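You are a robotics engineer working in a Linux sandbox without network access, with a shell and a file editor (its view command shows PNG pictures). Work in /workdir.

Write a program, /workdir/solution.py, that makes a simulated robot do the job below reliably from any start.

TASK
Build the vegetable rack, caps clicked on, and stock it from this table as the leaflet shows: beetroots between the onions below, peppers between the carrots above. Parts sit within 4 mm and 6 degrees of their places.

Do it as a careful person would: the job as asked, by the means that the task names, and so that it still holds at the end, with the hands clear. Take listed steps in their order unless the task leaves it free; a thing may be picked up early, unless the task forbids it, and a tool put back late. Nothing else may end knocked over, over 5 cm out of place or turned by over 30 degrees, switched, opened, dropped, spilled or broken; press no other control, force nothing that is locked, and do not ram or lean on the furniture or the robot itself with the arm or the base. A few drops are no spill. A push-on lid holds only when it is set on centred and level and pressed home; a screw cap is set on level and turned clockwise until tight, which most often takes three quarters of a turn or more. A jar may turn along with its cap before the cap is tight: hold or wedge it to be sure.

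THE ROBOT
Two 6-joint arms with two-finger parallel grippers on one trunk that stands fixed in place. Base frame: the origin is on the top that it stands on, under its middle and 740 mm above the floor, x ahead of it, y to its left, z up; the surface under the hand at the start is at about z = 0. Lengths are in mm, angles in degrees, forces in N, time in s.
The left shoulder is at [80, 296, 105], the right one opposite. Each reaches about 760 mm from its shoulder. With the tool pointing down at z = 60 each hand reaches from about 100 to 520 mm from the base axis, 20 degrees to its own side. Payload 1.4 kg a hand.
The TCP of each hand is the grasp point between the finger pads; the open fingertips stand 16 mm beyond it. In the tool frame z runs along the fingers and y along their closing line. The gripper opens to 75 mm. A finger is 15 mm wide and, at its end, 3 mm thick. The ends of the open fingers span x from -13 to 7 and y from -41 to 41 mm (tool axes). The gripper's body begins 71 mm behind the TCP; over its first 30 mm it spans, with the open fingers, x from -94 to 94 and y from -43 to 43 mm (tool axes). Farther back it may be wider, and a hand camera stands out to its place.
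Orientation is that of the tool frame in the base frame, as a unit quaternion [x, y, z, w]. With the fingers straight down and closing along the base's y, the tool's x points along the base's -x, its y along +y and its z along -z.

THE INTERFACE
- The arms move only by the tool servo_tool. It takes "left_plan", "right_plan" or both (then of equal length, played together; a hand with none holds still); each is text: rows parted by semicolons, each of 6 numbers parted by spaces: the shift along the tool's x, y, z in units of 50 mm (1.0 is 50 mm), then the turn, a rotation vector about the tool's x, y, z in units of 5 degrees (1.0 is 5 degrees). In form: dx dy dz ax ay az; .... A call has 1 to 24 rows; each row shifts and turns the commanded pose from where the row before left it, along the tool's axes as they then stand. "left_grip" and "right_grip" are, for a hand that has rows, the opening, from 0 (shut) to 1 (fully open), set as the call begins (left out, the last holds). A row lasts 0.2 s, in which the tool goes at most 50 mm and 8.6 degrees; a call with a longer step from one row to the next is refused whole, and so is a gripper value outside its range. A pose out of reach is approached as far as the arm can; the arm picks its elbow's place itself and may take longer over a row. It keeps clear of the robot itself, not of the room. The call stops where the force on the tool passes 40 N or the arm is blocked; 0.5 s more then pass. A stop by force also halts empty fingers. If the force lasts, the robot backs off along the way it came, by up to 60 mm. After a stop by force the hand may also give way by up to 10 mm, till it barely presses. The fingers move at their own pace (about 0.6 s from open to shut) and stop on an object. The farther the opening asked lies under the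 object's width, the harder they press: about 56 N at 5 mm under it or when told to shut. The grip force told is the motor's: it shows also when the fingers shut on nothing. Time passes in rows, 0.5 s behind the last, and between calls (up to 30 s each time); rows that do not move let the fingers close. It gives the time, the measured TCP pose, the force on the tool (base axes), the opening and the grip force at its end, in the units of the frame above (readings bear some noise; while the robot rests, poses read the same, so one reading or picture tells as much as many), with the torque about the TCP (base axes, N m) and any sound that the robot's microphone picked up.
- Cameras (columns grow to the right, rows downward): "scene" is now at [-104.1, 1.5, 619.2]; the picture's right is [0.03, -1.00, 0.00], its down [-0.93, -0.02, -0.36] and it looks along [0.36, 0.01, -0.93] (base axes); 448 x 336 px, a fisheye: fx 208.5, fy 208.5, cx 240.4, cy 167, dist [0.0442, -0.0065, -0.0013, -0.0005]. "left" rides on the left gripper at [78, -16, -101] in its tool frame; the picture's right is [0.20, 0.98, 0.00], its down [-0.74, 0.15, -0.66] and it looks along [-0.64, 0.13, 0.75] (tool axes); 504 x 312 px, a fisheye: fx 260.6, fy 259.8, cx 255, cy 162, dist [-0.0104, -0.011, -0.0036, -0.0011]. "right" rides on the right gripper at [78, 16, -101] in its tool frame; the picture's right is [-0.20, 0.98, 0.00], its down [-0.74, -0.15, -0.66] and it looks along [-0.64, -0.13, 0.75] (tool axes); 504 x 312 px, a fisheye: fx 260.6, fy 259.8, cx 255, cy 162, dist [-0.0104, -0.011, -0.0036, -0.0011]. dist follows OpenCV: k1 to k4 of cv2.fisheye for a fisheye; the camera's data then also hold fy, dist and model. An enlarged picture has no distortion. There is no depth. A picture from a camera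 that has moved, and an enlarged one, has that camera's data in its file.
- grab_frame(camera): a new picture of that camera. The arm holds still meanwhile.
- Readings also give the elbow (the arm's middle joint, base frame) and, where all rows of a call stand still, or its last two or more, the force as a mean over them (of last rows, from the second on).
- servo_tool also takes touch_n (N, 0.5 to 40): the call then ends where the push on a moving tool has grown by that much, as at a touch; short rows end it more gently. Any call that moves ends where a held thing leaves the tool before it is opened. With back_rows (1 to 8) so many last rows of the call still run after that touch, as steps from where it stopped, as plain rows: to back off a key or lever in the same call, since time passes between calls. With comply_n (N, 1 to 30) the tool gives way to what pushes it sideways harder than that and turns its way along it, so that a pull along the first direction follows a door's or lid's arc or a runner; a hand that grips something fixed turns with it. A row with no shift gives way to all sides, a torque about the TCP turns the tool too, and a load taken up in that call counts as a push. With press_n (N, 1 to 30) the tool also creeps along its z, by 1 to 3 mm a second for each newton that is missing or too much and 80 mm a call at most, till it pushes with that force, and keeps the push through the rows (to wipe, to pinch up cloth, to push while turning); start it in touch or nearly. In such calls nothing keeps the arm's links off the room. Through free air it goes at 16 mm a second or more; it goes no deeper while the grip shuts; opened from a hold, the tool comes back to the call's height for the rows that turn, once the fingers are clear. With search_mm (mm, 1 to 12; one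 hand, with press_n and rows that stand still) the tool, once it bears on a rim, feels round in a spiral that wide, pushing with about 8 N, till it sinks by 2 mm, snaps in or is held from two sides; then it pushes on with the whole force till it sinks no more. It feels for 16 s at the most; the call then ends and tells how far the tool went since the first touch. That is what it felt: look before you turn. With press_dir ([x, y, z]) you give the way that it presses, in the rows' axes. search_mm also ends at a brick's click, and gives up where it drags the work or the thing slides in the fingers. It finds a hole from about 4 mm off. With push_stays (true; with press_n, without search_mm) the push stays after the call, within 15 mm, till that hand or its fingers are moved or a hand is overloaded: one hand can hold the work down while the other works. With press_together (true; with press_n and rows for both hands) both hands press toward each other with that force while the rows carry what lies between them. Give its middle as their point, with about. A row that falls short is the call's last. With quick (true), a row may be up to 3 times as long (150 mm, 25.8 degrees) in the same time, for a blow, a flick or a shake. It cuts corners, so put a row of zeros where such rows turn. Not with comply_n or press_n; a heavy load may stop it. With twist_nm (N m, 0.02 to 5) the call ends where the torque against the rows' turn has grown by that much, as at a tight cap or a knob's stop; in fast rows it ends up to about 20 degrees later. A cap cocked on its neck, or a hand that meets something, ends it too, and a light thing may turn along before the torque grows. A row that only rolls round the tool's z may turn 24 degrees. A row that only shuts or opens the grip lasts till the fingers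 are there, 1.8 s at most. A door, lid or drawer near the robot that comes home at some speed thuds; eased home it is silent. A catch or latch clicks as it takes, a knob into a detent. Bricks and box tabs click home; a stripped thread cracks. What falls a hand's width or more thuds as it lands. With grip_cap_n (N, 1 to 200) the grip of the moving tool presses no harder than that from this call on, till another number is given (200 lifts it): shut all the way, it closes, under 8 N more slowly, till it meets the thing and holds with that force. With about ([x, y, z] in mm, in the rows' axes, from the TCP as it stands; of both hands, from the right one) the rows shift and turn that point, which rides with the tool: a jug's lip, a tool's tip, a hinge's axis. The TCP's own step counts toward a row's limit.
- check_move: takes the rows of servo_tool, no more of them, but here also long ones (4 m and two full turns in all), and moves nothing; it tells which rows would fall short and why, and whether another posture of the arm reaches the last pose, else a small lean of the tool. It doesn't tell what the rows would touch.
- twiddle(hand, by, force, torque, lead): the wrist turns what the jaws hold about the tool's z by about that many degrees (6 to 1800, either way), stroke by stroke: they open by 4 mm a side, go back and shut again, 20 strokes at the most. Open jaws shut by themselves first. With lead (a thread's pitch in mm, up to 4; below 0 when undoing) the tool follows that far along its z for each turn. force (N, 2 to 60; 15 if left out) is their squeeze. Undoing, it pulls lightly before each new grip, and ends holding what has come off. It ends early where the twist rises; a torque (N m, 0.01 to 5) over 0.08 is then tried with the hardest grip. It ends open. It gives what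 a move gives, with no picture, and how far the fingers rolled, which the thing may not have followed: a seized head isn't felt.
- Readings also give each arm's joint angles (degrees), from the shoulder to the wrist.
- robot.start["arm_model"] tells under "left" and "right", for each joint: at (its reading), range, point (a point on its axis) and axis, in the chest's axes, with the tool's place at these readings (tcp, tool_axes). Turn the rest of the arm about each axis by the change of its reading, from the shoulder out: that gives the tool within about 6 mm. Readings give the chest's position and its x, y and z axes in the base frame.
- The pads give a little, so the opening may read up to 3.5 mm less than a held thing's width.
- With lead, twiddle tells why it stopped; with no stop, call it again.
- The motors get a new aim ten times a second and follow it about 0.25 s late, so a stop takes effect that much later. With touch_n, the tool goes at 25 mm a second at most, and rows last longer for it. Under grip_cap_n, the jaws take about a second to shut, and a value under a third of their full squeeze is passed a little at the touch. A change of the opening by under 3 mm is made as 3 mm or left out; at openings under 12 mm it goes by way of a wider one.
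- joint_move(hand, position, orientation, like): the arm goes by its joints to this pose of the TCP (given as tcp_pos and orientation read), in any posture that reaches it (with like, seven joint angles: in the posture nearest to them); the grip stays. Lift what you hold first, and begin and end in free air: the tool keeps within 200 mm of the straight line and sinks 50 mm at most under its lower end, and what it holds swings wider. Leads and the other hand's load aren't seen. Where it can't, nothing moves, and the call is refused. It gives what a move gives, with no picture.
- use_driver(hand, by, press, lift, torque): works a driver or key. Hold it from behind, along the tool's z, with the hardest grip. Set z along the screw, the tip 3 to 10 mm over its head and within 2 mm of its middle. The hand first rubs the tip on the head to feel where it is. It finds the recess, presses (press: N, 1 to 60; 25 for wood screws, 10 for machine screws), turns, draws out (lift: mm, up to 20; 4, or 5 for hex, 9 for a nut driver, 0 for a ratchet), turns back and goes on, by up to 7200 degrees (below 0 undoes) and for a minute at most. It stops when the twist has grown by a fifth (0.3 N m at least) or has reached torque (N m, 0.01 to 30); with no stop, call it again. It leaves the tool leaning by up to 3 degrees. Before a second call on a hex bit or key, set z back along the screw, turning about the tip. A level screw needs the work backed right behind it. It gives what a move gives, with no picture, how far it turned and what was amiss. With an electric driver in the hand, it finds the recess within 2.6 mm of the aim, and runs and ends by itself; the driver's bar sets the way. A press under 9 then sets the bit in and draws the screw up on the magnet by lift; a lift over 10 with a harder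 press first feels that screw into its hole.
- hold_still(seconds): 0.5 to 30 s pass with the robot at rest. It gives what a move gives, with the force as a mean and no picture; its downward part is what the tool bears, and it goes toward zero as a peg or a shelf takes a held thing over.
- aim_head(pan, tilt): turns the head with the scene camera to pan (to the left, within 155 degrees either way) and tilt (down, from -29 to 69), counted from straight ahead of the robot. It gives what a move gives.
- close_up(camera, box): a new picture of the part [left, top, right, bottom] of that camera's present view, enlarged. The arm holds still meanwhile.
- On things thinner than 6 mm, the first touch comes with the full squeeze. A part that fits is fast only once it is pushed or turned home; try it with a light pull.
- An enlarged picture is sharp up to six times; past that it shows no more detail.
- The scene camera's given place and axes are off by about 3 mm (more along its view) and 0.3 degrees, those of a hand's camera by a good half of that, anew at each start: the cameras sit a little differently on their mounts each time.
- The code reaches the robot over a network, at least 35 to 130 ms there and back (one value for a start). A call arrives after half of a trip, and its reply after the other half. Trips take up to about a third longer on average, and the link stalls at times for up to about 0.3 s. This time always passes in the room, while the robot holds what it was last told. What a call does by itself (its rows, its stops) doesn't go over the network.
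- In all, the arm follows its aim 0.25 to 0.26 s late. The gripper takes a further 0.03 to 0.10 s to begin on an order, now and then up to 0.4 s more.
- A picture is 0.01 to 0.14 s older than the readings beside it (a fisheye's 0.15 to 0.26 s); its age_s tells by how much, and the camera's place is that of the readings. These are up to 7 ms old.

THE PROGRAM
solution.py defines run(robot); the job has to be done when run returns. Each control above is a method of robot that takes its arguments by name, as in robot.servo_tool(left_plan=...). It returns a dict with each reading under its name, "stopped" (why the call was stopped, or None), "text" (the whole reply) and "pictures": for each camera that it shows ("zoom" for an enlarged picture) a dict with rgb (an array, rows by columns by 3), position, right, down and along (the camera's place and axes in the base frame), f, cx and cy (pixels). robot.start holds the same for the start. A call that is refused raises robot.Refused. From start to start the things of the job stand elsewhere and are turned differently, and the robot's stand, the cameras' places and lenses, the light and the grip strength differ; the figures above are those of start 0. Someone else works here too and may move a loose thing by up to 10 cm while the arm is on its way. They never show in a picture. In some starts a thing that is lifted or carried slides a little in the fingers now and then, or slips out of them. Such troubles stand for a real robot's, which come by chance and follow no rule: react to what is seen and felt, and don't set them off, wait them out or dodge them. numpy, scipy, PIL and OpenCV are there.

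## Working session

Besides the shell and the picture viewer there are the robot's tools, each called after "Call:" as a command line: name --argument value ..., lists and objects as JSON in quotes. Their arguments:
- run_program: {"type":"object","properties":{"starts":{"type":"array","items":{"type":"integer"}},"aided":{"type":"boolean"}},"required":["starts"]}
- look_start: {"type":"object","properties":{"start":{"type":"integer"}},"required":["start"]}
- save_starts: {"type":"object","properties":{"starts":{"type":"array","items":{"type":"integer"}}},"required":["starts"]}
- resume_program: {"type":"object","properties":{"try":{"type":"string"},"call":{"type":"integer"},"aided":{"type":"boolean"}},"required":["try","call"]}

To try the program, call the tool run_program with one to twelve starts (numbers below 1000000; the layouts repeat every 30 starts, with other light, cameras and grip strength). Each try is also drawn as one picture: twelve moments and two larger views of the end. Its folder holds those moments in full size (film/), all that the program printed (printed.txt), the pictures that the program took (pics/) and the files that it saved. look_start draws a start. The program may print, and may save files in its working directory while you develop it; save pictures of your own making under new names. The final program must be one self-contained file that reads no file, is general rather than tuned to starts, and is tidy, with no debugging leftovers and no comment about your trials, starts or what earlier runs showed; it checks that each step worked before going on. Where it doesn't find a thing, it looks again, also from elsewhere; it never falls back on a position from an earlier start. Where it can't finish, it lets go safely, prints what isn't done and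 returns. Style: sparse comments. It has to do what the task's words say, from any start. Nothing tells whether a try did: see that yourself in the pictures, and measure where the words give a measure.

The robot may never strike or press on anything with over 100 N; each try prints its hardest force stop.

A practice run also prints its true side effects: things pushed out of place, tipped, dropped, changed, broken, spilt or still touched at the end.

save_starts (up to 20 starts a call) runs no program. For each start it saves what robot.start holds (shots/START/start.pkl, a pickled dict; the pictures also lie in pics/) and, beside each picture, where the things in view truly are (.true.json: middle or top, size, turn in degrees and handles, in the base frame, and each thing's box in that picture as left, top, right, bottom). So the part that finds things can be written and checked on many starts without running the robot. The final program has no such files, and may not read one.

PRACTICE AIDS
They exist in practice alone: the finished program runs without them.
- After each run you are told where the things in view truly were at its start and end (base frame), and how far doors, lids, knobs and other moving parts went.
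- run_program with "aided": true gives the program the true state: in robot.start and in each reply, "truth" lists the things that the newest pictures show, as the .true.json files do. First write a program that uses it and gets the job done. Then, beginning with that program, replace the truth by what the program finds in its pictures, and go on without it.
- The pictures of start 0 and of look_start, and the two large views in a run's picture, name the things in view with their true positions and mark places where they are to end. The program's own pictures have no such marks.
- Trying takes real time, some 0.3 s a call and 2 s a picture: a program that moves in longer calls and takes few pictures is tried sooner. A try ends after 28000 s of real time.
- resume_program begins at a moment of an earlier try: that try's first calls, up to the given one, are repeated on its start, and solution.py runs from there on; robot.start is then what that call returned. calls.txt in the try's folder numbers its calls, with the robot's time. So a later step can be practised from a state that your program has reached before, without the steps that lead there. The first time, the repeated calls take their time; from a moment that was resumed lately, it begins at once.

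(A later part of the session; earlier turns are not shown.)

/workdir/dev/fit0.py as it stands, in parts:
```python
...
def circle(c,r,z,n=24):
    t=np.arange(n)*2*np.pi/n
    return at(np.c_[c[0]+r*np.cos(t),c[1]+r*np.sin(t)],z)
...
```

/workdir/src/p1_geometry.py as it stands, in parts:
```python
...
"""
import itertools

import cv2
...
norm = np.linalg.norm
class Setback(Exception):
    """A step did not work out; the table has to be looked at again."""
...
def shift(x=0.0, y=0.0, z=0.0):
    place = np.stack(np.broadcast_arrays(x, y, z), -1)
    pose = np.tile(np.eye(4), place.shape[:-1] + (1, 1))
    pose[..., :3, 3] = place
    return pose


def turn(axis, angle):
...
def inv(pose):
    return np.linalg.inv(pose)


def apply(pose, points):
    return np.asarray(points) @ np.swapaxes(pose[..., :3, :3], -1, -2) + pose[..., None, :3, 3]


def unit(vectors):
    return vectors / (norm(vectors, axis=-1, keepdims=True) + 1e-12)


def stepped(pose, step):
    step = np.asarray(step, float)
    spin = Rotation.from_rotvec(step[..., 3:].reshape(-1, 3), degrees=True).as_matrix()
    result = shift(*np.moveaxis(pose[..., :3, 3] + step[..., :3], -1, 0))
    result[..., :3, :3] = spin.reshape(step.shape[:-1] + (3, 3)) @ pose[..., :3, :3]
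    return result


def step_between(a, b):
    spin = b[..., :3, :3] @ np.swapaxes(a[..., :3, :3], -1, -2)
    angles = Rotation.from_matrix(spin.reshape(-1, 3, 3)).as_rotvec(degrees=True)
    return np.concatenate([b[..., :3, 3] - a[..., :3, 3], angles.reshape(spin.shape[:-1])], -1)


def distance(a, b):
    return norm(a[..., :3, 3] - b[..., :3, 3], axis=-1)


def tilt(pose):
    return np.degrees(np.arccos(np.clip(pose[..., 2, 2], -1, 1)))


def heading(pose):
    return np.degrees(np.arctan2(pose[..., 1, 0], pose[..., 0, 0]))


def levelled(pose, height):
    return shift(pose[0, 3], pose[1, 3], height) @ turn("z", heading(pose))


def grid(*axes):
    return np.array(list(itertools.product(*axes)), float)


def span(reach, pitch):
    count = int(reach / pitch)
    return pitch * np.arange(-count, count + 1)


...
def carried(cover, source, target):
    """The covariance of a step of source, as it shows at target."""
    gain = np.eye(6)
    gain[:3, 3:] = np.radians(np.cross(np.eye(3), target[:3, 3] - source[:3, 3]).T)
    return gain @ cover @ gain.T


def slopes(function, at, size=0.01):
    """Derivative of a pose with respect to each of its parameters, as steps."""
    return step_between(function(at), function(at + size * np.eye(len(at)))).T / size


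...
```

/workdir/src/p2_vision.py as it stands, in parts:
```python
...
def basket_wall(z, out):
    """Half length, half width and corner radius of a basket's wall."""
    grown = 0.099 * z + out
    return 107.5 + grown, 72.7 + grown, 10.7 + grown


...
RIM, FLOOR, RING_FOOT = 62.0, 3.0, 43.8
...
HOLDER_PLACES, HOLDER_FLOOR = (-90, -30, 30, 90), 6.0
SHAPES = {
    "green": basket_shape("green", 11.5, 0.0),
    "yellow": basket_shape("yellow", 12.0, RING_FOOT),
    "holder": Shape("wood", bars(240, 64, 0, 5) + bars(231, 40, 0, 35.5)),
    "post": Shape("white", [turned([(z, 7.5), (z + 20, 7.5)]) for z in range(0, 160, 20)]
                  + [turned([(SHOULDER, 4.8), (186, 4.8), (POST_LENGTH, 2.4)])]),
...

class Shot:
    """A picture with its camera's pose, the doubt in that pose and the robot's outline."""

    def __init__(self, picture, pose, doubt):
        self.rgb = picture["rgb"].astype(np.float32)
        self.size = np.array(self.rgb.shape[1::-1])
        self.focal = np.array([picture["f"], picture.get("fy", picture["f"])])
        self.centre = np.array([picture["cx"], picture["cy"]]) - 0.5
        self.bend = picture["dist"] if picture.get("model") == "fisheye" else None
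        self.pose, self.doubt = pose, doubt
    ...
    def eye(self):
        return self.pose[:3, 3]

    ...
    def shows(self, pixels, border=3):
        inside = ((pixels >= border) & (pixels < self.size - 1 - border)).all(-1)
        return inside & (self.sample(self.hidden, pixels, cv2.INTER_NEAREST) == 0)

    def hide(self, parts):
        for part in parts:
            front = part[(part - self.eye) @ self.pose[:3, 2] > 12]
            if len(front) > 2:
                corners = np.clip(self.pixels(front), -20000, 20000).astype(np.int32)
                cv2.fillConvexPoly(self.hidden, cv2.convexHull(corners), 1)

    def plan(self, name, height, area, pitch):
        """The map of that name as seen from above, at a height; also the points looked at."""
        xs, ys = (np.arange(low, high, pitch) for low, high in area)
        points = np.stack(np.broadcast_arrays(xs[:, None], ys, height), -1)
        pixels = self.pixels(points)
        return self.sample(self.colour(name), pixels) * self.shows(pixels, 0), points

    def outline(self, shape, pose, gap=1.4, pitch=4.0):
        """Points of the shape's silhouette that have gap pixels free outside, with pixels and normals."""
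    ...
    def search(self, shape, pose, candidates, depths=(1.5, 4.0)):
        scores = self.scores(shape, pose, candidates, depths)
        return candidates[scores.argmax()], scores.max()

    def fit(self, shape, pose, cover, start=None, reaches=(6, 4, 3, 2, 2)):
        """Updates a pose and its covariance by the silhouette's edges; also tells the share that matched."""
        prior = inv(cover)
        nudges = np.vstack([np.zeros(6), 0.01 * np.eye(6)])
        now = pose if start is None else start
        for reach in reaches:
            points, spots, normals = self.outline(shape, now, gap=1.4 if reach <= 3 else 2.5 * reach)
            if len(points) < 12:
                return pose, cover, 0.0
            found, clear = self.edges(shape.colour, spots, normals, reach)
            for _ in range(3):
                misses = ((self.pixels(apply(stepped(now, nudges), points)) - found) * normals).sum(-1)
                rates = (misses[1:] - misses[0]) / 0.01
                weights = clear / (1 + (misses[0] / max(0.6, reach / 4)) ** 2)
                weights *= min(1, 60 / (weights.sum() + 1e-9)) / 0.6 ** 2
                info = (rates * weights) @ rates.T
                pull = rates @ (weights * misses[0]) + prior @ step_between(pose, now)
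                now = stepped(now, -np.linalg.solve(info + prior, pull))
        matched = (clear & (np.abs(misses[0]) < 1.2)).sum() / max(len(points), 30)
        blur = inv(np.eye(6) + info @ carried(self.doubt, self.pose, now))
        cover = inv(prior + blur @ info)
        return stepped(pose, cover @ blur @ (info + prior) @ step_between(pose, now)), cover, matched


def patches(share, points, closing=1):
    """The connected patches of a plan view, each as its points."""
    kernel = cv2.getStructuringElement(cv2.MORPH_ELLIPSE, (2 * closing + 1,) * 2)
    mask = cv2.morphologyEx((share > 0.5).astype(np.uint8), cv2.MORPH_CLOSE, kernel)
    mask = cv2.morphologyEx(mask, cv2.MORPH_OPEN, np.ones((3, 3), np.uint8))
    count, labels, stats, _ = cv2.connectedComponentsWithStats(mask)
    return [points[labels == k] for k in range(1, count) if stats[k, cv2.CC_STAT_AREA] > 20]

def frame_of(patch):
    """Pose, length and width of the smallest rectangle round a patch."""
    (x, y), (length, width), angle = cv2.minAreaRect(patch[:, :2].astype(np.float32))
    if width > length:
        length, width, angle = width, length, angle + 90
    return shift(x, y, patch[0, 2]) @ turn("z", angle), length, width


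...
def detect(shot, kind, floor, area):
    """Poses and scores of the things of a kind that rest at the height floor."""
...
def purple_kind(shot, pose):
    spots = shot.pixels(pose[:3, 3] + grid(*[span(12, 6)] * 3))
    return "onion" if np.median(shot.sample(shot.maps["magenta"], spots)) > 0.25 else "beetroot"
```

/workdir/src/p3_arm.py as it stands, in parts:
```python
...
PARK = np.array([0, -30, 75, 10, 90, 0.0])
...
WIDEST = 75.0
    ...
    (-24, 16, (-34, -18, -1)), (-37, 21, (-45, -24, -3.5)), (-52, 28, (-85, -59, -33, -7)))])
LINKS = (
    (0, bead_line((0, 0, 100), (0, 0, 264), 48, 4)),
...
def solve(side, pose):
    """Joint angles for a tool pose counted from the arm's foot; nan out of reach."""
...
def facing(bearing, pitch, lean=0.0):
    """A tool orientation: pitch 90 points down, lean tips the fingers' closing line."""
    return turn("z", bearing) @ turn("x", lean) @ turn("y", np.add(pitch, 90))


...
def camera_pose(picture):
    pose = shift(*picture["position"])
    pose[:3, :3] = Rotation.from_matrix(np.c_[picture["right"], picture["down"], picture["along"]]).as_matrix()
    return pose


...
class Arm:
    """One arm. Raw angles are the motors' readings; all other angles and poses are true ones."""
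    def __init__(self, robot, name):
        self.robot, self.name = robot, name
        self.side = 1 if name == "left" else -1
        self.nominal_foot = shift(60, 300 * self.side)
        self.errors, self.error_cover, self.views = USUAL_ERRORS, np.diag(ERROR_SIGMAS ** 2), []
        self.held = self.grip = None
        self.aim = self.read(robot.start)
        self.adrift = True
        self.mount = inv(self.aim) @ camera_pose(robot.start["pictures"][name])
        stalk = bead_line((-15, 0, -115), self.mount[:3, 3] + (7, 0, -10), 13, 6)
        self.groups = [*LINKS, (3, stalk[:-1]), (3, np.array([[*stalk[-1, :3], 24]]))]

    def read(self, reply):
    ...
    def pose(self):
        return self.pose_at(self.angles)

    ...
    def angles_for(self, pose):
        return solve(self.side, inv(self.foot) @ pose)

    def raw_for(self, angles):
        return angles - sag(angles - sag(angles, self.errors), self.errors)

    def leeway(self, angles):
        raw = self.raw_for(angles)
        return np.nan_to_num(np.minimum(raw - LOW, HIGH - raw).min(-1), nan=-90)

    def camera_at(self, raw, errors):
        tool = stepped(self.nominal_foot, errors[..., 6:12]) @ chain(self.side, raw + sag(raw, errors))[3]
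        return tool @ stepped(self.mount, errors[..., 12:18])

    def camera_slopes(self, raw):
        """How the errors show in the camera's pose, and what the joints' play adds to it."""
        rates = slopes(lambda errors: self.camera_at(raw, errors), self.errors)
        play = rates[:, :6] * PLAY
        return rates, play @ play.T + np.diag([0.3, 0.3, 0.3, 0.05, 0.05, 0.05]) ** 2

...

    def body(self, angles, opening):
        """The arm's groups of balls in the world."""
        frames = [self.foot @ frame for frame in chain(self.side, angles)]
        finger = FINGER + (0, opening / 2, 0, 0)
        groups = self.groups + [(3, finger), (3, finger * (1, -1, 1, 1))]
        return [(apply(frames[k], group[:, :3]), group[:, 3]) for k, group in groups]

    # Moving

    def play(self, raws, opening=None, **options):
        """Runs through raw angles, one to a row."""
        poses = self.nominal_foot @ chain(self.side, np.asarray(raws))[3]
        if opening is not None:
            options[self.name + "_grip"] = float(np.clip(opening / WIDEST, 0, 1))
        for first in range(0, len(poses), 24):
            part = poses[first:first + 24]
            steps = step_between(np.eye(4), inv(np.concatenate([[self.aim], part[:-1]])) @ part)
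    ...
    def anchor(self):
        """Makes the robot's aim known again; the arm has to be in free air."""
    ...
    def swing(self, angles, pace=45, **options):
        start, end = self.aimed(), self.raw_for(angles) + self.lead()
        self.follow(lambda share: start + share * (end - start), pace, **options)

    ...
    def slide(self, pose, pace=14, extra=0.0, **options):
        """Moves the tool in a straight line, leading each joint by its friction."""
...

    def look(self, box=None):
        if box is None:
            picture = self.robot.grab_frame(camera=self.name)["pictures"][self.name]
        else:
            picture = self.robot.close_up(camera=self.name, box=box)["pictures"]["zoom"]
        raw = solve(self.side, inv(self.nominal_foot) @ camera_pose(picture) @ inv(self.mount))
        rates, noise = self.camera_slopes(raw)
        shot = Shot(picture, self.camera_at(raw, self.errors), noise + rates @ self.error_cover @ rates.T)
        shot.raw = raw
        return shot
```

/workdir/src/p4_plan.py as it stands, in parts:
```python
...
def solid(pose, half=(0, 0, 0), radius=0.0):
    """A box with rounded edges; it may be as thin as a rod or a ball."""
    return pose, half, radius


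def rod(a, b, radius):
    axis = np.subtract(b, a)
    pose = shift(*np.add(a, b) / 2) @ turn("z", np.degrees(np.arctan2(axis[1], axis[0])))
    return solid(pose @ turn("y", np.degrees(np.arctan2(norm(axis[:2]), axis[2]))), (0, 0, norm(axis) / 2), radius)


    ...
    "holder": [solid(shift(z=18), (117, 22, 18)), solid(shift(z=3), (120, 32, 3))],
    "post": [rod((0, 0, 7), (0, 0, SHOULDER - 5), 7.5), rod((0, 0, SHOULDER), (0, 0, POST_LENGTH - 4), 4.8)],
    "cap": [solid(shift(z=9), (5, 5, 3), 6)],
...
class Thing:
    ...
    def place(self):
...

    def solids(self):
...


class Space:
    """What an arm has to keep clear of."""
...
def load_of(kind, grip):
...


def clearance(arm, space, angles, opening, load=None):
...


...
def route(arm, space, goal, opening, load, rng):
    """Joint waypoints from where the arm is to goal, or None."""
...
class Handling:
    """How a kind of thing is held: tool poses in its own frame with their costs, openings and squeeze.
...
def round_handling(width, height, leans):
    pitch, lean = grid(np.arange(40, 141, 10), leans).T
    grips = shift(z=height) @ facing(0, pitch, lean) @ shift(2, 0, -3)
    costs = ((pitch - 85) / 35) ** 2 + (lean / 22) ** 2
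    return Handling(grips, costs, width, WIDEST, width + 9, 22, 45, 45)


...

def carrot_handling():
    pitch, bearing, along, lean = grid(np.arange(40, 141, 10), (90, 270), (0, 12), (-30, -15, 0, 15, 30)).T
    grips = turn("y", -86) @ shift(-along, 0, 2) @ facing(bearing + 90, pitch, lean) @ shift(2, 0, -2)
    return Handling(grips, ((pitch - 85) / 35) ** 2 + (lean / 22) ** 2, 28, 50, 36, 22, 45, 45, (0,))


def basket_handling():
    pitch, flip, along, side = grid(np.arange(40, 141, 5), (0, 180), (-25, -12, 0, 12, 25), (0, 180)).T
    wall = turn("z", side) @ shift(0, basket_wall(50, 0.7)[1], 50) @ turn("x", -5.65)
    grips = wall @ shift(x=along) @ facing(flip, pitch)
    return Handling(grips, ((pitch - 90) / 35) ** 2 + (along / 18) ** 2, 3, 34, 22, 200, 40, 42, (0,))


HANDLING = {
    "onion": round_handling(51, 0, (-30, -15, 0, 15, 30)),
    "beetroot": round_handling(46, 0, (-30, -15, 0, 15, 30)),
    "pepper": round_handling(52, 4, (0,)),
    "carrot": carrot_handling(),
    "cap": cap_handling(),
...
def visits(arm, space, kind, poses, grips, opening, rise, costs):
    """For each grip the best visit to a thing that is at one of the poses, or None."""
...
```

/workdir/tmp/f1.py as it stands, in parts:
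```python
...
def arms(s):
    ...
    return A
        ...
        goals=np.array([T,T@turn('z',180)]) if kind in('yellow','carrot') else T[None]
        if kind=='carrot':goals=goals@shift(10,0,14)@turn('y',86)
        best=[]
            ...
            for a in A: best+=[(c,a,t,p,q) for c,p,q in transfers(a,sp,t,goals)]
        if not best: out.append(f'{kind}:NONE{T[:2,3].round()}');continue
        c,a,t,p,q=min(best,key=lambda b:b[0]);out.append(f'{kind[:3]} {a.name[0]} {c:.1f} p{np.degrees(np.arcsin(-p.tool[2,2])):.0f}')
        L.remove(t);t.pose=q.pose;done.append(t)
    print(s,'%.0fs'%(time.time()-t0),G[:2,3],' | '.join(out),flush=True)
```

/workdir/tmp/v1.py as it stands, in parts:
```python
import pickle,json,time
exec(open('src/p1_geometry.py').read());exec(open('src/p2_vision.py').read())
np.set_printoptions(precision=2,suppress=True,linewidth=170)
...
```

```bash
cd /workdir; python3 - <<'E'
s=open('src/p4_plan.py').read()
s=s.replace("facing(0, pitch, lean) @ shift(2, 0, -3)","facing(0, pitch, lean) @ shift(1, 0, -6)")
a=s.index('def carrot_handling');b=s.index('HANDLING = {')
s=s[:a]+'''def carrot_handling():
    pitch, bearing, along = grid(np.arange(40, 141, 10), (0, 180), (0, 12)).T
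    grips = turn("y", -86) @ shift(-along, 0, 1) @ facing(bearing, pitch) @ shift(1, 0, -7)
    return Handling(grips, ((pitch - 85) / 35) ** 2, 28, 50, 34, 22, 45, 45, span(30, 5))


def basket_handling():
    pitch, flip, along, side = grid(np.arange(40, 141, 5), (0, 180), (-25, -12, 0, 12, 25), (0, 90, 180, 270)).T
    short = side % 180 > 0
    wall = turn("z", side) @ shift(0, np.where(short, *basket_wall(50, 0.7)[:2]), 50) @ turn("x", -5.65)
    grips = wall @ shift(x=along) @ facing(flip, pitch)
    return Handling(grips, ((pitch - 90) / 35) ** 2 + (along / 18) ** 2 + short, 3, 34, 22, 200, 40, 42, (0,))


'''+s[b:]
open('src/p4_plan.py','w').write(s)
s=open('tmp/f1.py').read()
s=s.replace("goals@shift(10,0,14)@turn('y',86)","goals@shift(10,0,16)@turn('y',86)")
s=s.replace("""if not best: out.append(f'{kind}:NONE{T[:2,3].round()}');continue""","""if not best:
            h=HANDLING[kind];t=[t for t in L if t.kind==kind][0];sp=Space(room+sum([o.solids() for o in L+done+list(W.values()) if o is not t],[]))
            f=lambda a,P,o,r:''.join('#' if np.isfinite(v.cost) else '.' for v in visits(a,sp,kind,P,h.grips,o,r,h.costs))[:24]
            out.append(f'\\n   {kind}:NONE{T[:2,3].round()} from {t.place} '+' '.join(f(a,t.pose[None],h.wide,h.lift)+'>'+f(a,goals,h.loose,h.drop) for a in A)+'\\n');continue""")
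open('tmp/f1.py','w').write(s)
E
export OMP_NUM_THREADS=1 OPENBLAS_NUM_THREADS=1; python3 tmp/f1.py $(seq 0 14) >tmp/o1 & python3 tmp/f1.py $(seq 15 29) >tmp/o2; wait; cat tmp/o1 tmp/o2 | sed 's/ | /|/g; s/oni //g; s/bee //g;s/pos //g'
```

```text
0 8s [290. -85.] r 0.7 p80|r 3.0 p72|r 0.7 p90|r 3.0 p72|r 0.1 p90|r 0.3 p70|l 0.0 p65|l 0.6 p40|l 0.0 p65|l 0.4 p50|yel l 2.3 p60|cap r 3.6 p55|cap l 4.0 p55|cap l 5.3 p45|
   cap:NONE[ 336. -213.] from [ 406.  -168.6    0. ] .....................>..................... .............####....>#####...............#
|
   carrot:NONE[240. -83.] from [419.  -68.   14.7] ........##..............>........................ ......##..##..##........>........................
|car r 8.0 p69|pep r 0.5 p60|pep r 0.6 p60
15 8s [ 255. -271.] r 0.7 p80|r 3.0 p72|r 0.7 p80|r 2.9 p72|r 0.1 p90|r 0.2 p70|r 0.1 p55|l 0.1 p55|r 0.5 p45|l 0.1 p60|yel r 3.2 p55|cap l 3.3 p55|cap l 3.8 p50|cap r 5.5 p55|cap r 4.4 p60|
   carrot:NONE[ 206. -281.] from [ 413.7 -247.    14.7] ##......................>........................ ...#..###.##############>........................
|car r 4.7 p90|pep r 0.7 p60|pep r 0.7 p60
16 9s [257. -62.] r 0.7 p80|r 3.0 p72|r 0.7 p80|r 2.5 p75|r 0.1 p90|r 0.3 p70|l 0.3 p50|l 0.0 p65|l 0.1 p55|l 0.0 p65|yel l 2.5 p60|cap l 3.4 p60|cap l 3.7 p55|cap r 6.2 p55|cap r 4.3 p60|
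   carrot:NONE[207. -67.] from [391.8 -49.   14.7] ##..##..##..##...#......>........................ ......##..##..##..##....>........................
|car r 5.9 p80|pep r 0.5 p60|pep r 0.6 p60
17 8s [231. -46.] r 0.7 p80|r 3.0 p72|r 0.7 p80|r 2.5 p75|r 0.1 p90|r 0.3 p70|r 1.4 p25|l 0.0 p65|l 0.1 p55|l 0.1 p60|yel l 1.4 p64|cap r 3.5 p55|cap l 3.9 p55|cap l 3.9 p50|cap r 4.5 p55|
   carrot:NONE[181. -48.] from [396.7 -76.   14.7] ##..##..##..##..##......>........................ ..##..##..##..##..######>........................
|car r 5.1 p80|pep r 0.5 p60|pep r 0.6 p60
18 8s [177.  62.] r 0.7 p80|r 3.0 p72|r 0.7 p90|r 3.0 p72|r 0.1 p90|r 0.3 p80|l 0.0 p65|l 0.3 p60|l 0.0 p65|l 0.5 p55|yel l 0.8 p64|cap r 3.9 p55|cap r 5.0 p45|cap l 3.2 p60|cap l 3.4 p60|car l 10.5 p70|car l 9.3 p68|pep r 0.5 p60|pep r 0.9 p60
19 8s [283.  43.] r 0.7 p80|r 3.0 p72|r 0.7 p90|r 3.0 p72|r 0.1 p90|r 0.3 p70|l 0.0 p65|l 0.1 p60|l 0.1 p65|l 0.1 p60|yel l 1.9 p64|cap r 4.3 p50|cap l 4.1 p60|cap r 4.0 p55|cap l 5.0 p50|
   carrot:NONE[233.  44.] from [411.5  35.   14.7] ........##..##..##......>........................ ......##..##..##........>........................
|car l 7.3 p79|pep r 0.5 p60|pep r 0.8 p60
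20 8s [259.  39.] l 1.2 p75|r 3.2 p72|r 0.7 p90|r 3.1 p72|r 0.1 p90|r 0.1 p90|l 0.0 p65|l 0.1 p60|l 0.1 p65|l 0.0 p65|yel l 8.1 p55|cap r 4.7 p50|cap l 3.9 p60|cap l 3.7 p55|cap r 3.8 p60|
   carrot:NONE[210.  48.] from [402.   24.1  14.7] ##..##..##..##..##..##.#>........................ ..##..##..##..##..##....>........................
|car l 4.9 p80|pep r 0.5 p60|pep r 0.8 p60
21 8s [ 275. -239.] r 0.7 p80|r 2.9 p72|r 0.7 p80|r 3.0 p72|r 0.1 p90|r 0.2 p70|r 0.1 p60|l 0.1 p60|r 0.3 p50|l 0.1 p60|yel r 2.4 p60|cap l 3.8 p55|cap l 4.1 p50|cap r 5.3 p50|cap r 4.2 p60|
   carrot:NONE[ 225. -241.] from [ 400.  -279.    14.7] ........................>........................ ........#....###########>........................
|car r 5.9 p85|pep r 0.5 p60|pep r 0.6 p60
22 9s [229. -49.] r 1.9 p72|r 3.0 p72|r 0.7 p80|r 2.6 p75|r 0.1 p90|r 0.1 p90|l 0.0 p65|l 0.3 p50|l 0.0 p65|l 0.1 p60|yel l 2.1 p64|cap r 3.4 p55|cap r 3.6 p55|cap l 4.0 p50|
   cap:NONE[ 254. -183.] from [360.5  28.4   0. ] ...........######....>##................... ...........####......>####.................
|
   carrot:NONE[180. -39.] from [ 375.  -107.    14.7] ....##..##..##..........>........................ ..##..##..##..##..###.##>........................
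|car r 5.9 p70|pep r 0.6 p60|pep r 0.6 p60
23 8s [212.  -5.] r 1.9 p65|r 2.2 p75|r 0.7 p80|r 2.3 p75|r 0.3 p70|r 0.1 p90|l 0.1 p60|l 0.0 p65|l 0.0 p65|l 0.0 p65|yel r 1.7 p64|cap l 4.3 p55|cap r 3.9 p55|cap r 3.7 p60|cap l 3.8 p60|car r 5.3 p80|car l 12.5 p70|pep r 0.5 p60|pep r 0.6 p60
24 10s [241.  77.] l 1.1 p75|r 3.2 p72|r 0.7 p90|r 3.1 p72|r 0.1 p90|r 0.1 p90|l 0.0 p65|l 0.0 p65|l 0.1 p55|l 0.0 p65|yel l 1.4 p64|cap r 4.4 p45|cap l 4.1 p55|cap r 3.3 p60|cap l 4.1 p55|
   carrot:NONE[191.  81.] from [379.   77.1  14.7] ....##..##..##..##..#...>........................ ..##..##..##..##........>........................
|car l 5.7 p79|pep r 0.8 p60|pep r 1.0 p60
25 9s [210.  35.] l 1.4 p70|r 2.2 p75|r 0.7 p80|r 2.3 p75|r 0.3 p70|r 0.1 p90|l 0.0 p65|l 0.0 p65|l 0.0 p65|l 0.0 p65|yel l 2.0 p64|cap l 4.0 p55|cap r 4.3 p55|cap r 3.8 p60|cap l 3.7 p60|car r 6.8 p79|car l 5.7 p79|pep r 0.5 p60|pep r 0.8 p60
26 8s [ 249. -264.] r 0.7 p80|r 2.9 p72|r 0.7 p80|r 3.0 p72|r 0.1 p90|r 0.2 p70|r 0.1 p60|r 0.1 p60|r 0.2 p55|l 0.1 p60|yel l 3.3 p40|cap l 3.4 p55|cap l 3.9 p50|cap r 5.9 p50|cap r 4.4 p60|
   carrot:NONE[ 199. -265.] from [ 390.6 -263.9   14.7] .#......................>........................ ..##..##..##############>........................
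|car r 5.1 p90|pep r 0.7 p60|pep r 0.8 p60
27 9s [259. -23.] r 0.7 p80|r 3.0 p72|r 0.7 p80|r 3.0 p72|r 0.1 p90|r 0.3 p70|l 0.1 p55|l 0.0 p65|l 0.1 p60|l 0.0 p65|yel l 1.6 p64|cap r 3.7 p55|cap l 3.9 p55|cap l 4.0 p50|cap r 4.3 p60|
   carrot:NONE[209. -28.] from [408.1   3.2  14.7] ##..##..##..##..##....##>........................ ..........##..##........>........................
|car l 6.0 p70|pep r 0.5 p60|pep r 0.7 p60
28 8s [229. -61.] r 0.7 p80|r 3.0 p72|r 0.7 p90|r 3.0 p72|r 0.1 p90|r 0.3 p70|l 0.4 p50|l 0.0 p65|l 0.1 p55|l 0.0 p65|yel l 0.9 p64|cap l 3.3 p60|cap l 3.5 p60|cap l 4.4 p45|cap r 4.0 p55|
   carrot:NONE[180. -71.] from [392.9 -68.8  14.7] ##..##..##..##...#......>........................ ......##..##..##..##....>........................
|car r 5.3 p80|pep r 0.5 p60|pep r 0.6 p60
29 9s [262.  47.] r 0.7 p80|r 3.0 p72|r 0.7 p90|r 3.0 p72|r 0.1 p90|r 0.3 p70|l 0.1 p60|l 0.0 p65|l 0.0 p65|l 0.1 p60|yel l 4.6 p45|cap r 3.9 p50|cap l 4.4 p55|cap l 3.8 p55|cap r 4.2 p55|
   carrot:NONE[212.  44.] from [397.6  15.1  14.7] ##..##..##..##.........#>........................ ..........##..##..##....>........................
|car l 7.3 p69|pep r 0.5 p60|pep r 0.7 p60Traceback (most recent call last):
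  File "/workdir/tmp/f1.py", line 51, in <module>
    h=HANDLING[kind];t=[t for t in L if t.kind==kind][0];sp=Space(room+sum([o.solids() for o in L+done+list(W.values()) if o is not t],[]))
                       ~~~~~~~~~~~~~~~~~~~~~~~~~~~~~~^^^
IndexError: list index out of range
```

```bash
cd /workdir; python3 - <<'E'
s=open('src/p1_geometry.py').read()
s=s.replace("import itertools\n","import copy\nimport itertools\n")
open('src/p1_geometry.py','w').write(s)
s=open('src/p2_vision.py').read()
s=s.replace('''    def hide(self, parts):
        for part in parts:
            front = part[(part - self.eye) @ self.pose[:3, 2] > 12]
            if len(front) > 2:
                corners = np.clip(self.pixels(front), -20000, 20000).astype(np.int32)
                cv2.fillConvexPoly(self.hidden, cv2.convexHull(corners), 1)
''','''    def without(self, parts):
        """The same picture, with what the convex parts cover counted as unseen."""
        shot = copy.copy(self)
        shot.hidden = self.hidden.copy()
        for part in parts:
            front = part[(part - self.eye) @ self.pose[:3, 2] > 12]
            if len(front) > 2:
                corners = np.clip(self.pixels(front), -20000, 20000).astype(np.int32)
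                cv2.fillConvexPoly(shot.hidden, cv2.convexHull(corners), 1)
        return shot

    def seen_share(self, shape, pose):
        return self.shows(self.pixels(apply(pose, shape.points))).mean()

    def box(self, points, margin):
        """A square part of the picture round points, for an enlarged picture."""
        pixels = np.clip(self.pixels(points), 0, self.size)
        low, high = pixels.min(0), pixels.max(0)
        size = np.minimum(max((high - low).max() + 2 * margin, self.size[0] / 6), self.size)
        corner = np.clip((low + high - size) / 2, 0, self.size - size)
        return [int(value) for value in (*corner, *(corner + size))]
''')
s=s.replace('''        return stepped(pose, cover @ blur @ (info + prior) @ step_between(pose, now)), cover, matched
''','''        return stepped(pose, cover @ blur @ (info + prior) @ step_between(pose, now)), cover, matched

    def locate(self, shape, pose, cover):
        """Searches as far as cover allows, then fits."""
        root = np.linalg.cholesky(cover + carried(self.doubt, self.pose, pose))
        start, size = pose, np.ptp(shape.points, axis=0).min()
        for scale, depth in ((1.4, min(size / 4, 8)), (0.35, 4)):
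            start, _ = self.search(shape, start, stepped(start, scale * SCATTER @ root.T), (depth / 2.5, depth))
        return self.fit(shape, pose, cover, start)
''')
s=s.replace('''class Shot:
''','''SCATTER = np.random.default_rng(0).normal(size=(2000, 6)) * np.linspace(0, 1, 2000)[:, None] ** 0.2


class Shot:
''').replace('''}


SCATTER''','''}
SCATTER''')
open('src/p2_vision.py','w').write(s)

s=open('src/p3_arm.py').read()
a=s.index("    def look(self, box=None):")
s=s[:a]+'''    def look(self, points=None, margin=25):
        """A picture from the hand's camera, enlarged round points if there are any."""
        self.lens.pose = self.camera_at(self.raw, self.errors)
        if points is None:
            picture = self.robot.grab_frame(camera=self.name)["pictures"][self.name]
        else:
            picture = self.robot.close_up(camera=self.name, box=self.lens.box(points, margin))["pictures"]["zoom"]
        self.raw = solve(self.side, inv(self.nominal_foot) @ camera_pose(picture) @ inv(self.mount))
        rates, noise = self.camera_slopes(self.raw)
        shot = Shot(picture, self.camera_at(self.raw, self.errors), noise + rates @ self.error_cover @ rates.T)
        return shot.without(self.hulls(1.5)[-2:])
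'''
s=s.replace('''    # Moving
''','''    def hulls(self, margin):
        return [(centres[:, None] + (radii[:, None, None] + margin) * SPOKES).reshape(-1, 3)
                for centres, radii in self.body(self.angles, self.opening)]

    # Moving
''')
s=s.replace('''        self.mount = inv(self.aim) @ camera_pose(robot.start["pictures"][name])
''','''        picture = robot.start["pictures"][name]
        self.mount, self.lens = inv(self.aim) @ camera_pose(picture), Shot(picture, None, None)
''')
s=s.replace('''LINKS = (''','''SPOKES = unit(grid(*[(-1, 0, 1)] * 3))
LINKS = (''')
open('src/p3_arm.py','w').write(s)
E
cat > src/p5_table.py <<'E'


# ------------------------------------------------------------------- table

HEAD = {"pan": -6, "tilt": 56}
TABLE_AREA = ((0, 700), (-900, 660))
COUNTS = {"onion": 4, "beetroot": 2, "pepper": 2, "carrot": 2, "cap": 4}
TRAY_FLOOR = 4.0
FLAT = np.diag([4, 4, 0.15, 0.03, 0.03, 2.0]) ** 2


def points_of(thing):
    return apply(thing.pose, SHAPES[thing.kind].points)


class Table:
    """What is known to be on the table, and the head's camera that watches it."""

    def __init__(self, robot, arms):
        self.robot, self.arms = robot, arms
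        self.correction, self.doubt = np.eye(4), np.diag([0.25, 0.25, 0.25, 0.02, 0.02, 0.02]) ** 2
        self.green = self.yellow = self.holder = self.tray = self.overview = None
        self.loose, self.placed, self.room = [], [], []

    @property
    def things(self):
        held = [arm.held for arm in self.arms]
        return [thing for thing in (self.green, self.yellow, self.holder, *self.loose, *self.placed)
                if thing is not None and thing not in held]

    def space(self, arm, *ignored):
        solids = [part for thing in self.things if thing not in ignored for part in thing.solids()]
        other = self.arms[arm is self.arms[0]]
        for centres, radii in other.body(other.raw_for(PARK), 0)[:8]:
            solids.append(rod(centres[0], centres[-1], radii.max() + 25))
        return Space(self.room + solids + [solid(other.foot, (35, 100, 20), 5), rod(
            other.foot[:3, 3], other.foot[:3, 3] + (0, 0, 160), 60)])

    def floor_at(self, place):
        for thing, half, floor in ((self.green, (110, 75), FLOOR), (self.tray, (150, 125), TRAY_FLOOR)):
            if thing is not None and (np.abs(apply(inv(thing.pose), [place])[0, :2]) < half).all():
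                return floor
        return 0.0

    # Pictures

    def look(self, points=None, margin=8):
        """A picture from the head, enlarged round points if there are any."""
        if points is None:
            picture = self.robot.grab_frame(camera="scene")["pictures"]["scene"]
        else:
            picture = self.robot.close_up(camera="scene", box=self.overview.box(points, margin))["pictures"]["zoom"]
        shot = Shot(picture, self.correction @ camera_pose(picture), self.doubt)
        if points is None:
            self.overview = shot
        return shot.without([hull for arm in self.arms for hull in arm.hulls(3)])

    def view_of(self, shot, thing):
        """The picture without what stands in front of a thing."""
        points = points_of(thing)
        far, low = np.percentile(norm(points - shot.eye, axis=1), 80), points[:, 2].min()
        parts = [apply(arm.pose @ arm.grip, SHAPES[arm.held.kind].points) for arm in self.arms
                 if arm.held not in (None, thing)]
        for other in self.things:
            hull = points_of(other)
            above = other.place[2] > low + 20 if other.kind in ("green", "yellow", "holder") else hull[:, 2].max() > low
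            if other is not thing and above and norm(hull.mean(0) - shot.eye) < far:
                parts.append(hull)
        return shot.without(parts)

    def track(self, shot, thing, cover):
        """Moves a thing to where the picture shows it, if it does."""
        pose, cover, matched = self.view_of(shot, thing).locate(SHAPES[thing.kind], thing.pose, cover)
        if matched > 0.45:
            thing.pose, thing.cover = pose, cover
        return matched > 0.45

    # The survey

    def find_part(self, kind, height, size, cover):
        """A basket or the holder, wherever it stands."""
        shape = SHAPES[kind]
        frames = [frame_of(patch) for patch in patches(*self.overview.plan(shape.colour, height, TABLE_AREA, 4), 3)]
        frames.sort(key=lambda frame: abs(frame[1] - size[0]) + 2 * abs(frame[2] - size[1]))
        for frame, _, _ in frames[:2]:
            thing = Thing(kind, levelled(frame, 0))
            shot = self.look(points_of(thing), 14)
            steps = grid(span(30, 3), span(30, 3), [0], [0], [0], span(12, 1.5))
            start, _ = shot.search(shape, thing.pose, stepped(thing.pose, steps), (3, 7))
            thing.pose, thing.cover, matched = shot.fit(shape, levelled(start, 0), cover)
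            if matched > 0.35:
                return thing
        raise Setback(f"the {kind} part is not to be seen")

    def level_camera(self):
        """Corrects the head camera's pose so that the baskets lie flat on the table."""
        cover = np.diag([8, 8, 8, 1, 1, 3.0]) ** 2
        baskets = [self.find_part(kind, 35, (290, 190), cover) for kind in ("green", "yellow")]
        camera = self.overview.pose
        info, pull = np.diag(np.repeat([4.0, 0.3], 3) ** -2), np.zeros(6)
        for basket in baskets:
            rates = slopes(lambda step: stepped(camera, step) @ inv(camera) @ basket.pose, np.zeros(6))[2:5]
            weight = inv(basket.cover[2:5, 2:5] + np.diag([0.2, 0.08, 0.08]) ** 2)
            info += rates.T @ weight @ rates
            pull += rates.T @ weight @ step_between(basket.pose, levelled(basket.pose, 0))[2:5]
        self.correction = stepped(camera, np.linalg.solve(info, pull)) @ inv(camera)
        self.overview.pose = self.correction @ camera
        self.green, self.yellow = (Thing(basket.kind, levelled(self.correction @ basket.pose, 0), basket.cover)
                                   for basket in baskets)

    def find_tray(self):
        frames = [frame_of(patch) for patch in patches(*self.overview.plan("wood", 8, ((0, 560), (-950, 300)), 4), 9)]
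        frames = [frame for frame in frames if abs(frame[1] - 320) < 70 and abs(frame[2] - 272) < 60]
        if frames:
            self.tray = Thing("tray", levelled(frames[0][0], 0))

    def find_room(self):
        """The walls, the leaflet that leans at the back, and what stands beyond the holder."""
        near, _ = self.overview.plan("warmth", 0, ((20, 100), (-150, 150)), 10)
        warmth, points = self.overview.plan("warmth", 0, ((380, 900), (-700, 500)), 5)
        bare = cv2.medianBlur(warmth.astype(np.float32), 3) < np.median(near) + 0.08
        ends = np.where(bare, points[..., 0], 0).max(0)
        wall = np.percentile(ends[points[0, :, 1] > -200], 80)
        covered = np.convolve(ends < wall - 90, np.ones(40) / 40, "valid") > 0.97
        edge = np.flatnonzero(covered)[-1] + 40 if covered.any() else 40
        foot = np.median(ends[edge - 30:edge - 4])
        side = min(thing.place[1] for thing in self.loose + [self.green]) - 80
        self.room = [
            solid(shift(z=-50), (2000, 2000, 50)), rod((0, 0, 0), (-170, 0, 600), 55),
            solid(shift(wall + 100), (105, 2000, 2000)), solid(shift(y=side - 100), (2000, 100, 2000)),
            solid(shift(foot, points[0, edge - 1, 1] - 215) @ turn("y", 30) @ shift(20, 0, 150), (20, 225, 150)),
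            solid(shift(400, self.holder.place[1] + 245, 40), (280, 200, 40))]
        if self.tray is not None:
            self.room += self.tray.solids()

    def spot(self, shot, kind):
        """The things of a kind that a picture shows, wherever they rest."""
        area = ((0, 600), (TABLE_AREA[1][0], self.holder.place[1] + 120))
        found = []
        for pose, score in detect(shot, kind, 2, area):
            if kind not in ("onion", "beetroot") or purple_kind(shot, pose) == kind:
                ray = pose[:3, 3] - shot.eye
                found.append(Thing(kind, shift(*ray * (self.floor_at(pose[:3, 3]) - 2) / ray[2]) @ pose, score=score))
        return found

    def find_loose(self):
        marks = [patch.mean(0) for colour in ("purple", "pepper", "orange", "red") for patch in patches(
            *self.overview.plan(colour, 15, ((0, 560), (TABLE_AREA[1][0], self.holder.place[1] + 120)), 2.5))]
        marks, found = np.array(marks).reshape(-1, 3), []
        while len(marks):
            pixels = self.overview.pixels(marks)
            near = (np.abs(pixels[:, None] - pixels) < 42).all(-1)
            group = near[near.sum(1).argmax()]
            shot = self.look(marks[group], 24)
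            found += [thing for kind in COUNTS for thing in self.spot(shot, kind)]
            marks = marks[~group]
        self.loose = []
        self.admit(found)

    def admit(self, found):
        """Takes in the likeliest of the things found, as many as the job has."""
        for thing in sorted(found, key=lambda thing: -thing.score):
            known = self.loose + self.placed
            apart = all(distance(thing.pose, other.pose) > (18 if "cap" in (thing.kind, other.kind) else 28)
                        for other in known)
            if apart and thing.score > 0.5 and sum(other.kind == thing.kind for other in known) < COUNTS[thing.kind]:
                self.loose.append(thing)

    def find_posts(self):
        posts = [Thing("post", self.holder.pose @ shift(x, 0, HOLDER_FLOOR)) for x in HOLDER_PLACES]
        shot = self.look(np.vstack([points_of(post) for post in posts]))
        for post in posts:
            post.score = shot.search(SHAPES["post"], post.pose, stepped(post.pose, grid(
                span(4, 1), span(4, 1), *[[0]] * 4)))[1]
        posts.sort(key=lambda post: -post.score)
        self.loose += posts[:4 - sum(thing.kind == "post" for thing in self.placed)]

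    def survey(self):
        """Finds everything anew; the arms have to be out of the way."""
        self.look()
        if self.green is None:
            self.level_camera()
        for basket in (self.green, self.yellow):
            if not self.track(self.look(points_of(basket)), basket, FLAT):
                basket.pose = self.find_part(basket.kind, 35, (290, 190), FLAT).pose
        self.holder = self.find_part("holder", 20, (250, 75), FLAT)
        self.find_tray()
        self.find_loose()
        self.find_posts()
        if not self.room:
            self.find_room()
E
python3 - <<'E'
s=open('/workdir/src/p4_plan.py').read()
s=s.replace('''    "post": [rod((0, 0, 7)''','''    "tray": [solid(shift(z=2), (150, 126, 2))] + [solid(turn("z", 90 * side) @ shift(0, out, 8), (along, 3, 4), 4)
                                                 for side, (along, out) in enumerate(((152, 130), (130, 152)) * 2)],
    "post": [rod((0, 0, 7)''')
open('/workdir/src/p4_plan.py','w').write(s)
E
cat > src/p6_job.py <<'E'


# --------------------------------------------------------------------- job

SEAT = 32.0


class Slot:
    """A place that the leaflet shows, counted from a basket."""

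    def __init__(self, kind, basket, local):
        self.kind, self.basket, self.local, self.thing = kind, basket, local, None

    @property
    def pose(self):
        return self.basket.pose @ self.local


class Job:
    def __init__(self, robot):
        self.robot = robot
        self.arms = [Arm(robot, "left"), Arm(robot, "right")]
        self.table = Table(robot, self.arms)
        self.rng = np.random.default_rng(0)
        self.slots = []

    # Getting about

    def unfold(self):
        for arm in self.arms:
            tool = shift(*arm.pose[:3, 3] + (0, 0, 140)) @ facing(0, 50)
            arm.slide(tool, 30)
            arm.anchor()
            arm.swing(PARK)
        self.robot.aim_head(**HEAD)

    def travel(self, arm, angles, opening=None):
        width = max(arm.opening, opening or 0)
        load = load_of(arm.held.kind, arm.grip) if arm.held else None
        waypoints = route(arm, self.table.space(arm), angles, width, load, self.rng)
        if waypoints is None:
            raise Setback("no free way")
        for waypoint in waypoints:
            arm.swing(waypoint, 32 if arm.held else 45, opening=opening)

    def park(self, arm):
        if np.abs(arm.angles - PARK).max() > 6:
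            self.travel(arm, PARK)

    # Calibration

    def sight(self, arm, basket):
        """Looks at a basket with the hand's camera, to learn where the arm truly is."""
        shot = self.table.view_of(arm.look(), basket)
        shape = SHAPES[basket.kind]
        if shot.seen_share(shape, basket.pose) < 0.2:
            return False
        cover = carried(shot.doubt, shot.pose, basket.pose)
        shot.doubt = np.zeros((6, 6))
        start, _, _ = shot.locate(shape, basket.pose, cover)
        pose, cover, matched = shot.fit(shape, start, np.diag([30, 30, 30, 9, 9, 9.0]) ** 2, reaches=(3, 2, 2))
        if matched > 0.45:
            camera = basket.pose @ inv(pose) @ shot.pose
            arm.learn(arm.raw, camera, carried(cover + np.diag([0.3, 0.3, 0.1, 0.03, 0.03, 0.1]) ** 2, pose, camera))
        return matched > 0.45

    def viewpoints(self, arm, target, count, away=(190, 300)):
        """Joint angles from which the hand's camera looks toward a point, with room to spare."""
        bearing, pitch, lean, reach, down = self.rng.uniform(
            (-60, 25, -25, away[0], -12), (60, 100, 25, away[1], 12), (count, 5)).T
        radial = target - arm.foot[:3, 3]
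        cameras = facing(np.degrees(np.arctan2(radial[1], radial[0])) + bearing, pitch, lean) @ arm.mount
        cameras[:, :3, 3] = target - reach[:, None] * (cameras @ turn("x", down))[:, :3, 2]
        angles = arm.angles_for(cameras @ inv(arm.mount))
        angles = angles[(arm.leeway(angles) > 8) & (angles[:, 2] > 30) & (np.abs(angles[:, 4] - 90) < 45)]
        if len(angles):
            margin = 60 if not arm.views else 35 if len(arm.views) < 3 else 20
            angles = angles[clearance(arm, self.table.space(arm), angles, WIDEST) > margin]
        return angles

    def calibrate(self, arm):
        baskets = [self.table.green, self.table.yellow]
        for _ in range(12):
            if len(arm.views) >= 6:
                return
            options = []
            for basket in baskets:
                for angles in self.viewpoints(arm, basket.place + (0, 0, 30), 400)[:40]:
                    rates, noise = arm.camera_slopes(arm.raw_for(angles))
                    gain = np.linalg.slogdet(noise + np.diag([1, 1, 1, 0.2, 0.2, 0.2]) ** 2
                                             + rates @ arm.error_cover @ rates.T)[1]
                    options.append((gain - norm(angles - arm.angles) / 150, angles, basket))
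            if options:
                _, angles, basket = max(options, key=lambda option: option[0])
                self.travel(arm, angles)
                self.table.track(self.table.look(points_of(basket)), basket, FLAT)
                self.sight(arm, basket)
        raise Setback(f"the {arm.name} hand can't get its bearings")
E
cat > dev/harness.py <<'E'


# ---- development harness
import pickle, time, traceback, os
np.set_printoptions(precision=1, suppress=True, linewidth=170)
LOG = []
NAMES = {'green': 'green basket', 'yellow': 'yellow basket', 'post': 'rack post', 'onion': 'red onion', 'beetroot': 'beetroot',
         'pepper': 'green pepper', 'carrot': 'carrot', 'cap': 'post cap'}
class Spy:
    def __init__(s, r):
        s._r = r; s.Refused = r.Refused; s.start = dict(r.start); s.n = 0; s.truth = {}; s.clock = 0
        if any(h not in s.start.get('pictures', {}) for h in ('left', 'right')):
            s.start['pictures'] = {h: r.grab_frame(camera=h)['pictures'][h] for h in ('left', 'right')}
            s.start.update({k: v for k, v in r.hold_still(seconds=.5).items() if k != 'pictures'})
    def __getattr__(s, name):
        f = getattr(s._r, name)
        def g(**kw):
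            r = f(**kw); s.n += 1; s.clock = r.get('clock', s.clock)
            LOG.append((s.n, name, kw, {k: v for k, v in r.items() if k != 'pictures'}, [a.aim for a in JOB[0].arms] if JOB else None))
            if r.get('truth'): s.truth = r['truth']
            t = r.get('text', '')
            for line in t.split('\n'):
                if any(w in line.lower() for w in ('sound', 'click', 'thud', 'heard')): say('TEXT', line[:200])
            if r.get('stopped'): say('STOPPED', r['stopped'])
            return r
        return g
JOB = []; SPY = []
def say(*a): print('[%d %.0fs]' % (SPY[0].n, SPY[0].clock), *a, flush=True)
def short(T): return '(%.1f %.1f %.1f h%.1f t%.1f)' % (*T[:3, 3], heading(T), tilt(T))
_fit = Shot.fit
KIND = {id(v): k for k, v in SHAPES.items()}
FITS = []
def fit(self, shape, pose, cover, start=None, reaches=(6, 4, 3, 2, 2)):
    r = _fit(self, shape, pose, cover, start, reaches); k = KIND[id(shape)]
    say('   fit', k, 'cam%d' % self.size[0], 'm%.2f' % r[2], short(r[0]), 'moved', step_between(pose, r[0]), 'sd', np.sqrt(np.diag(r[1])))
    im = cv2.resize(self.rgb[:, :, ::-1].astype(np.uint8), None, fx=1.5, fy=1.5, interpolation=cv2.INTER_CUBIC)
    hid = cv2.resize(self.hidden, im.shape[1::-1], interpolation=cv2.INTER_NEAREST)
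    cv2.drawContours(im, cv2.findContours(hid, cv2.RETR_LIST, cv2.CHAIN_APPROX_SIMPLE)[0], -1, (255, 0, 255), 1)
    for u in self.outline(shape, r[0])[1]: cv2.circle(im, tuple(np.round(((u + .5) * 1.5 - .5) * 16).astype(int)), 14, (255, 255, 0), -1, cv2.LINE_AA, 4)
    cv2.imwrite('f%03d_%s.jpg' % (SPY[0].n, k), im)
    return r
Shot.fit = fit
_learn = Arm.learn
def learn(self, raw, camera, cover):
    b = step_between(self.camera_at(raw, self.errors), camera); t0 = self.pose; _learn(self, raw, camera, cover)
    say('   learn', self.name, len(self.views), 'miss', b, 'tcp moved', step_between(t0, self.pose)[:3], 'left', step_between(self.camera_at(raw, self.errors), camera))
Arm.learn = learn
def harness(main):
    def run(robot):
        spy = Spy(robot); SPY.append(spy); t0 = time.time()
        try: main(spy)
        except Exception: print(traceback.format_exc())
        say('END real %.0fs' % (time.time() - t0))
        pickle.dump(LOG, open('log.pkl', 'wb'))
        if JOB: pickle.dump([(a.errors, a.error_cover, a.views) for a in JOB[0].arms], open('cal.pkl', 'wb'))
    return run
_init = Job.__init__
def init(self, robot): _init(self, robot); JOB.append(self)
Job.__init__ = init
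def show_table(t):
    for x in t.things + ([t.tray] if t.tray else []): say('  ', x.kind, short(x.pose), '%.2f' % x.score)
    say('   room', [s[0][:3, 3] for s in t.room[2:5]])
E
cat > dev/t1.py <<'E'
def main(robot):
    j=Job(robot); j.unfold(); j.table.survey(); show_table(j.table)
    for a in j.arms:
        j.calibrate(a); j.park(a); say(a.name,a.errors)
run=harness(main)
E
cat > build.sh <<'E'
#!/bin/sh
# build.sh            -> final program
# build.sh dev/tN.py  -> with the development harness
cd /workdir
if [ -n "$1" ]; then cat src/p*.py dev/harness.py "$@" > solution.py; else cat src/p*.py > solution.py; fi
python3 -c "import ast;ast.parse(open('solution.py').read())" && wc -l solution.py
E
chmod +x build.sh; ./build.sh dev/t1.py; python3 -c "exec(open('solution.py').read())"
```

```text
1401 solution.py
```

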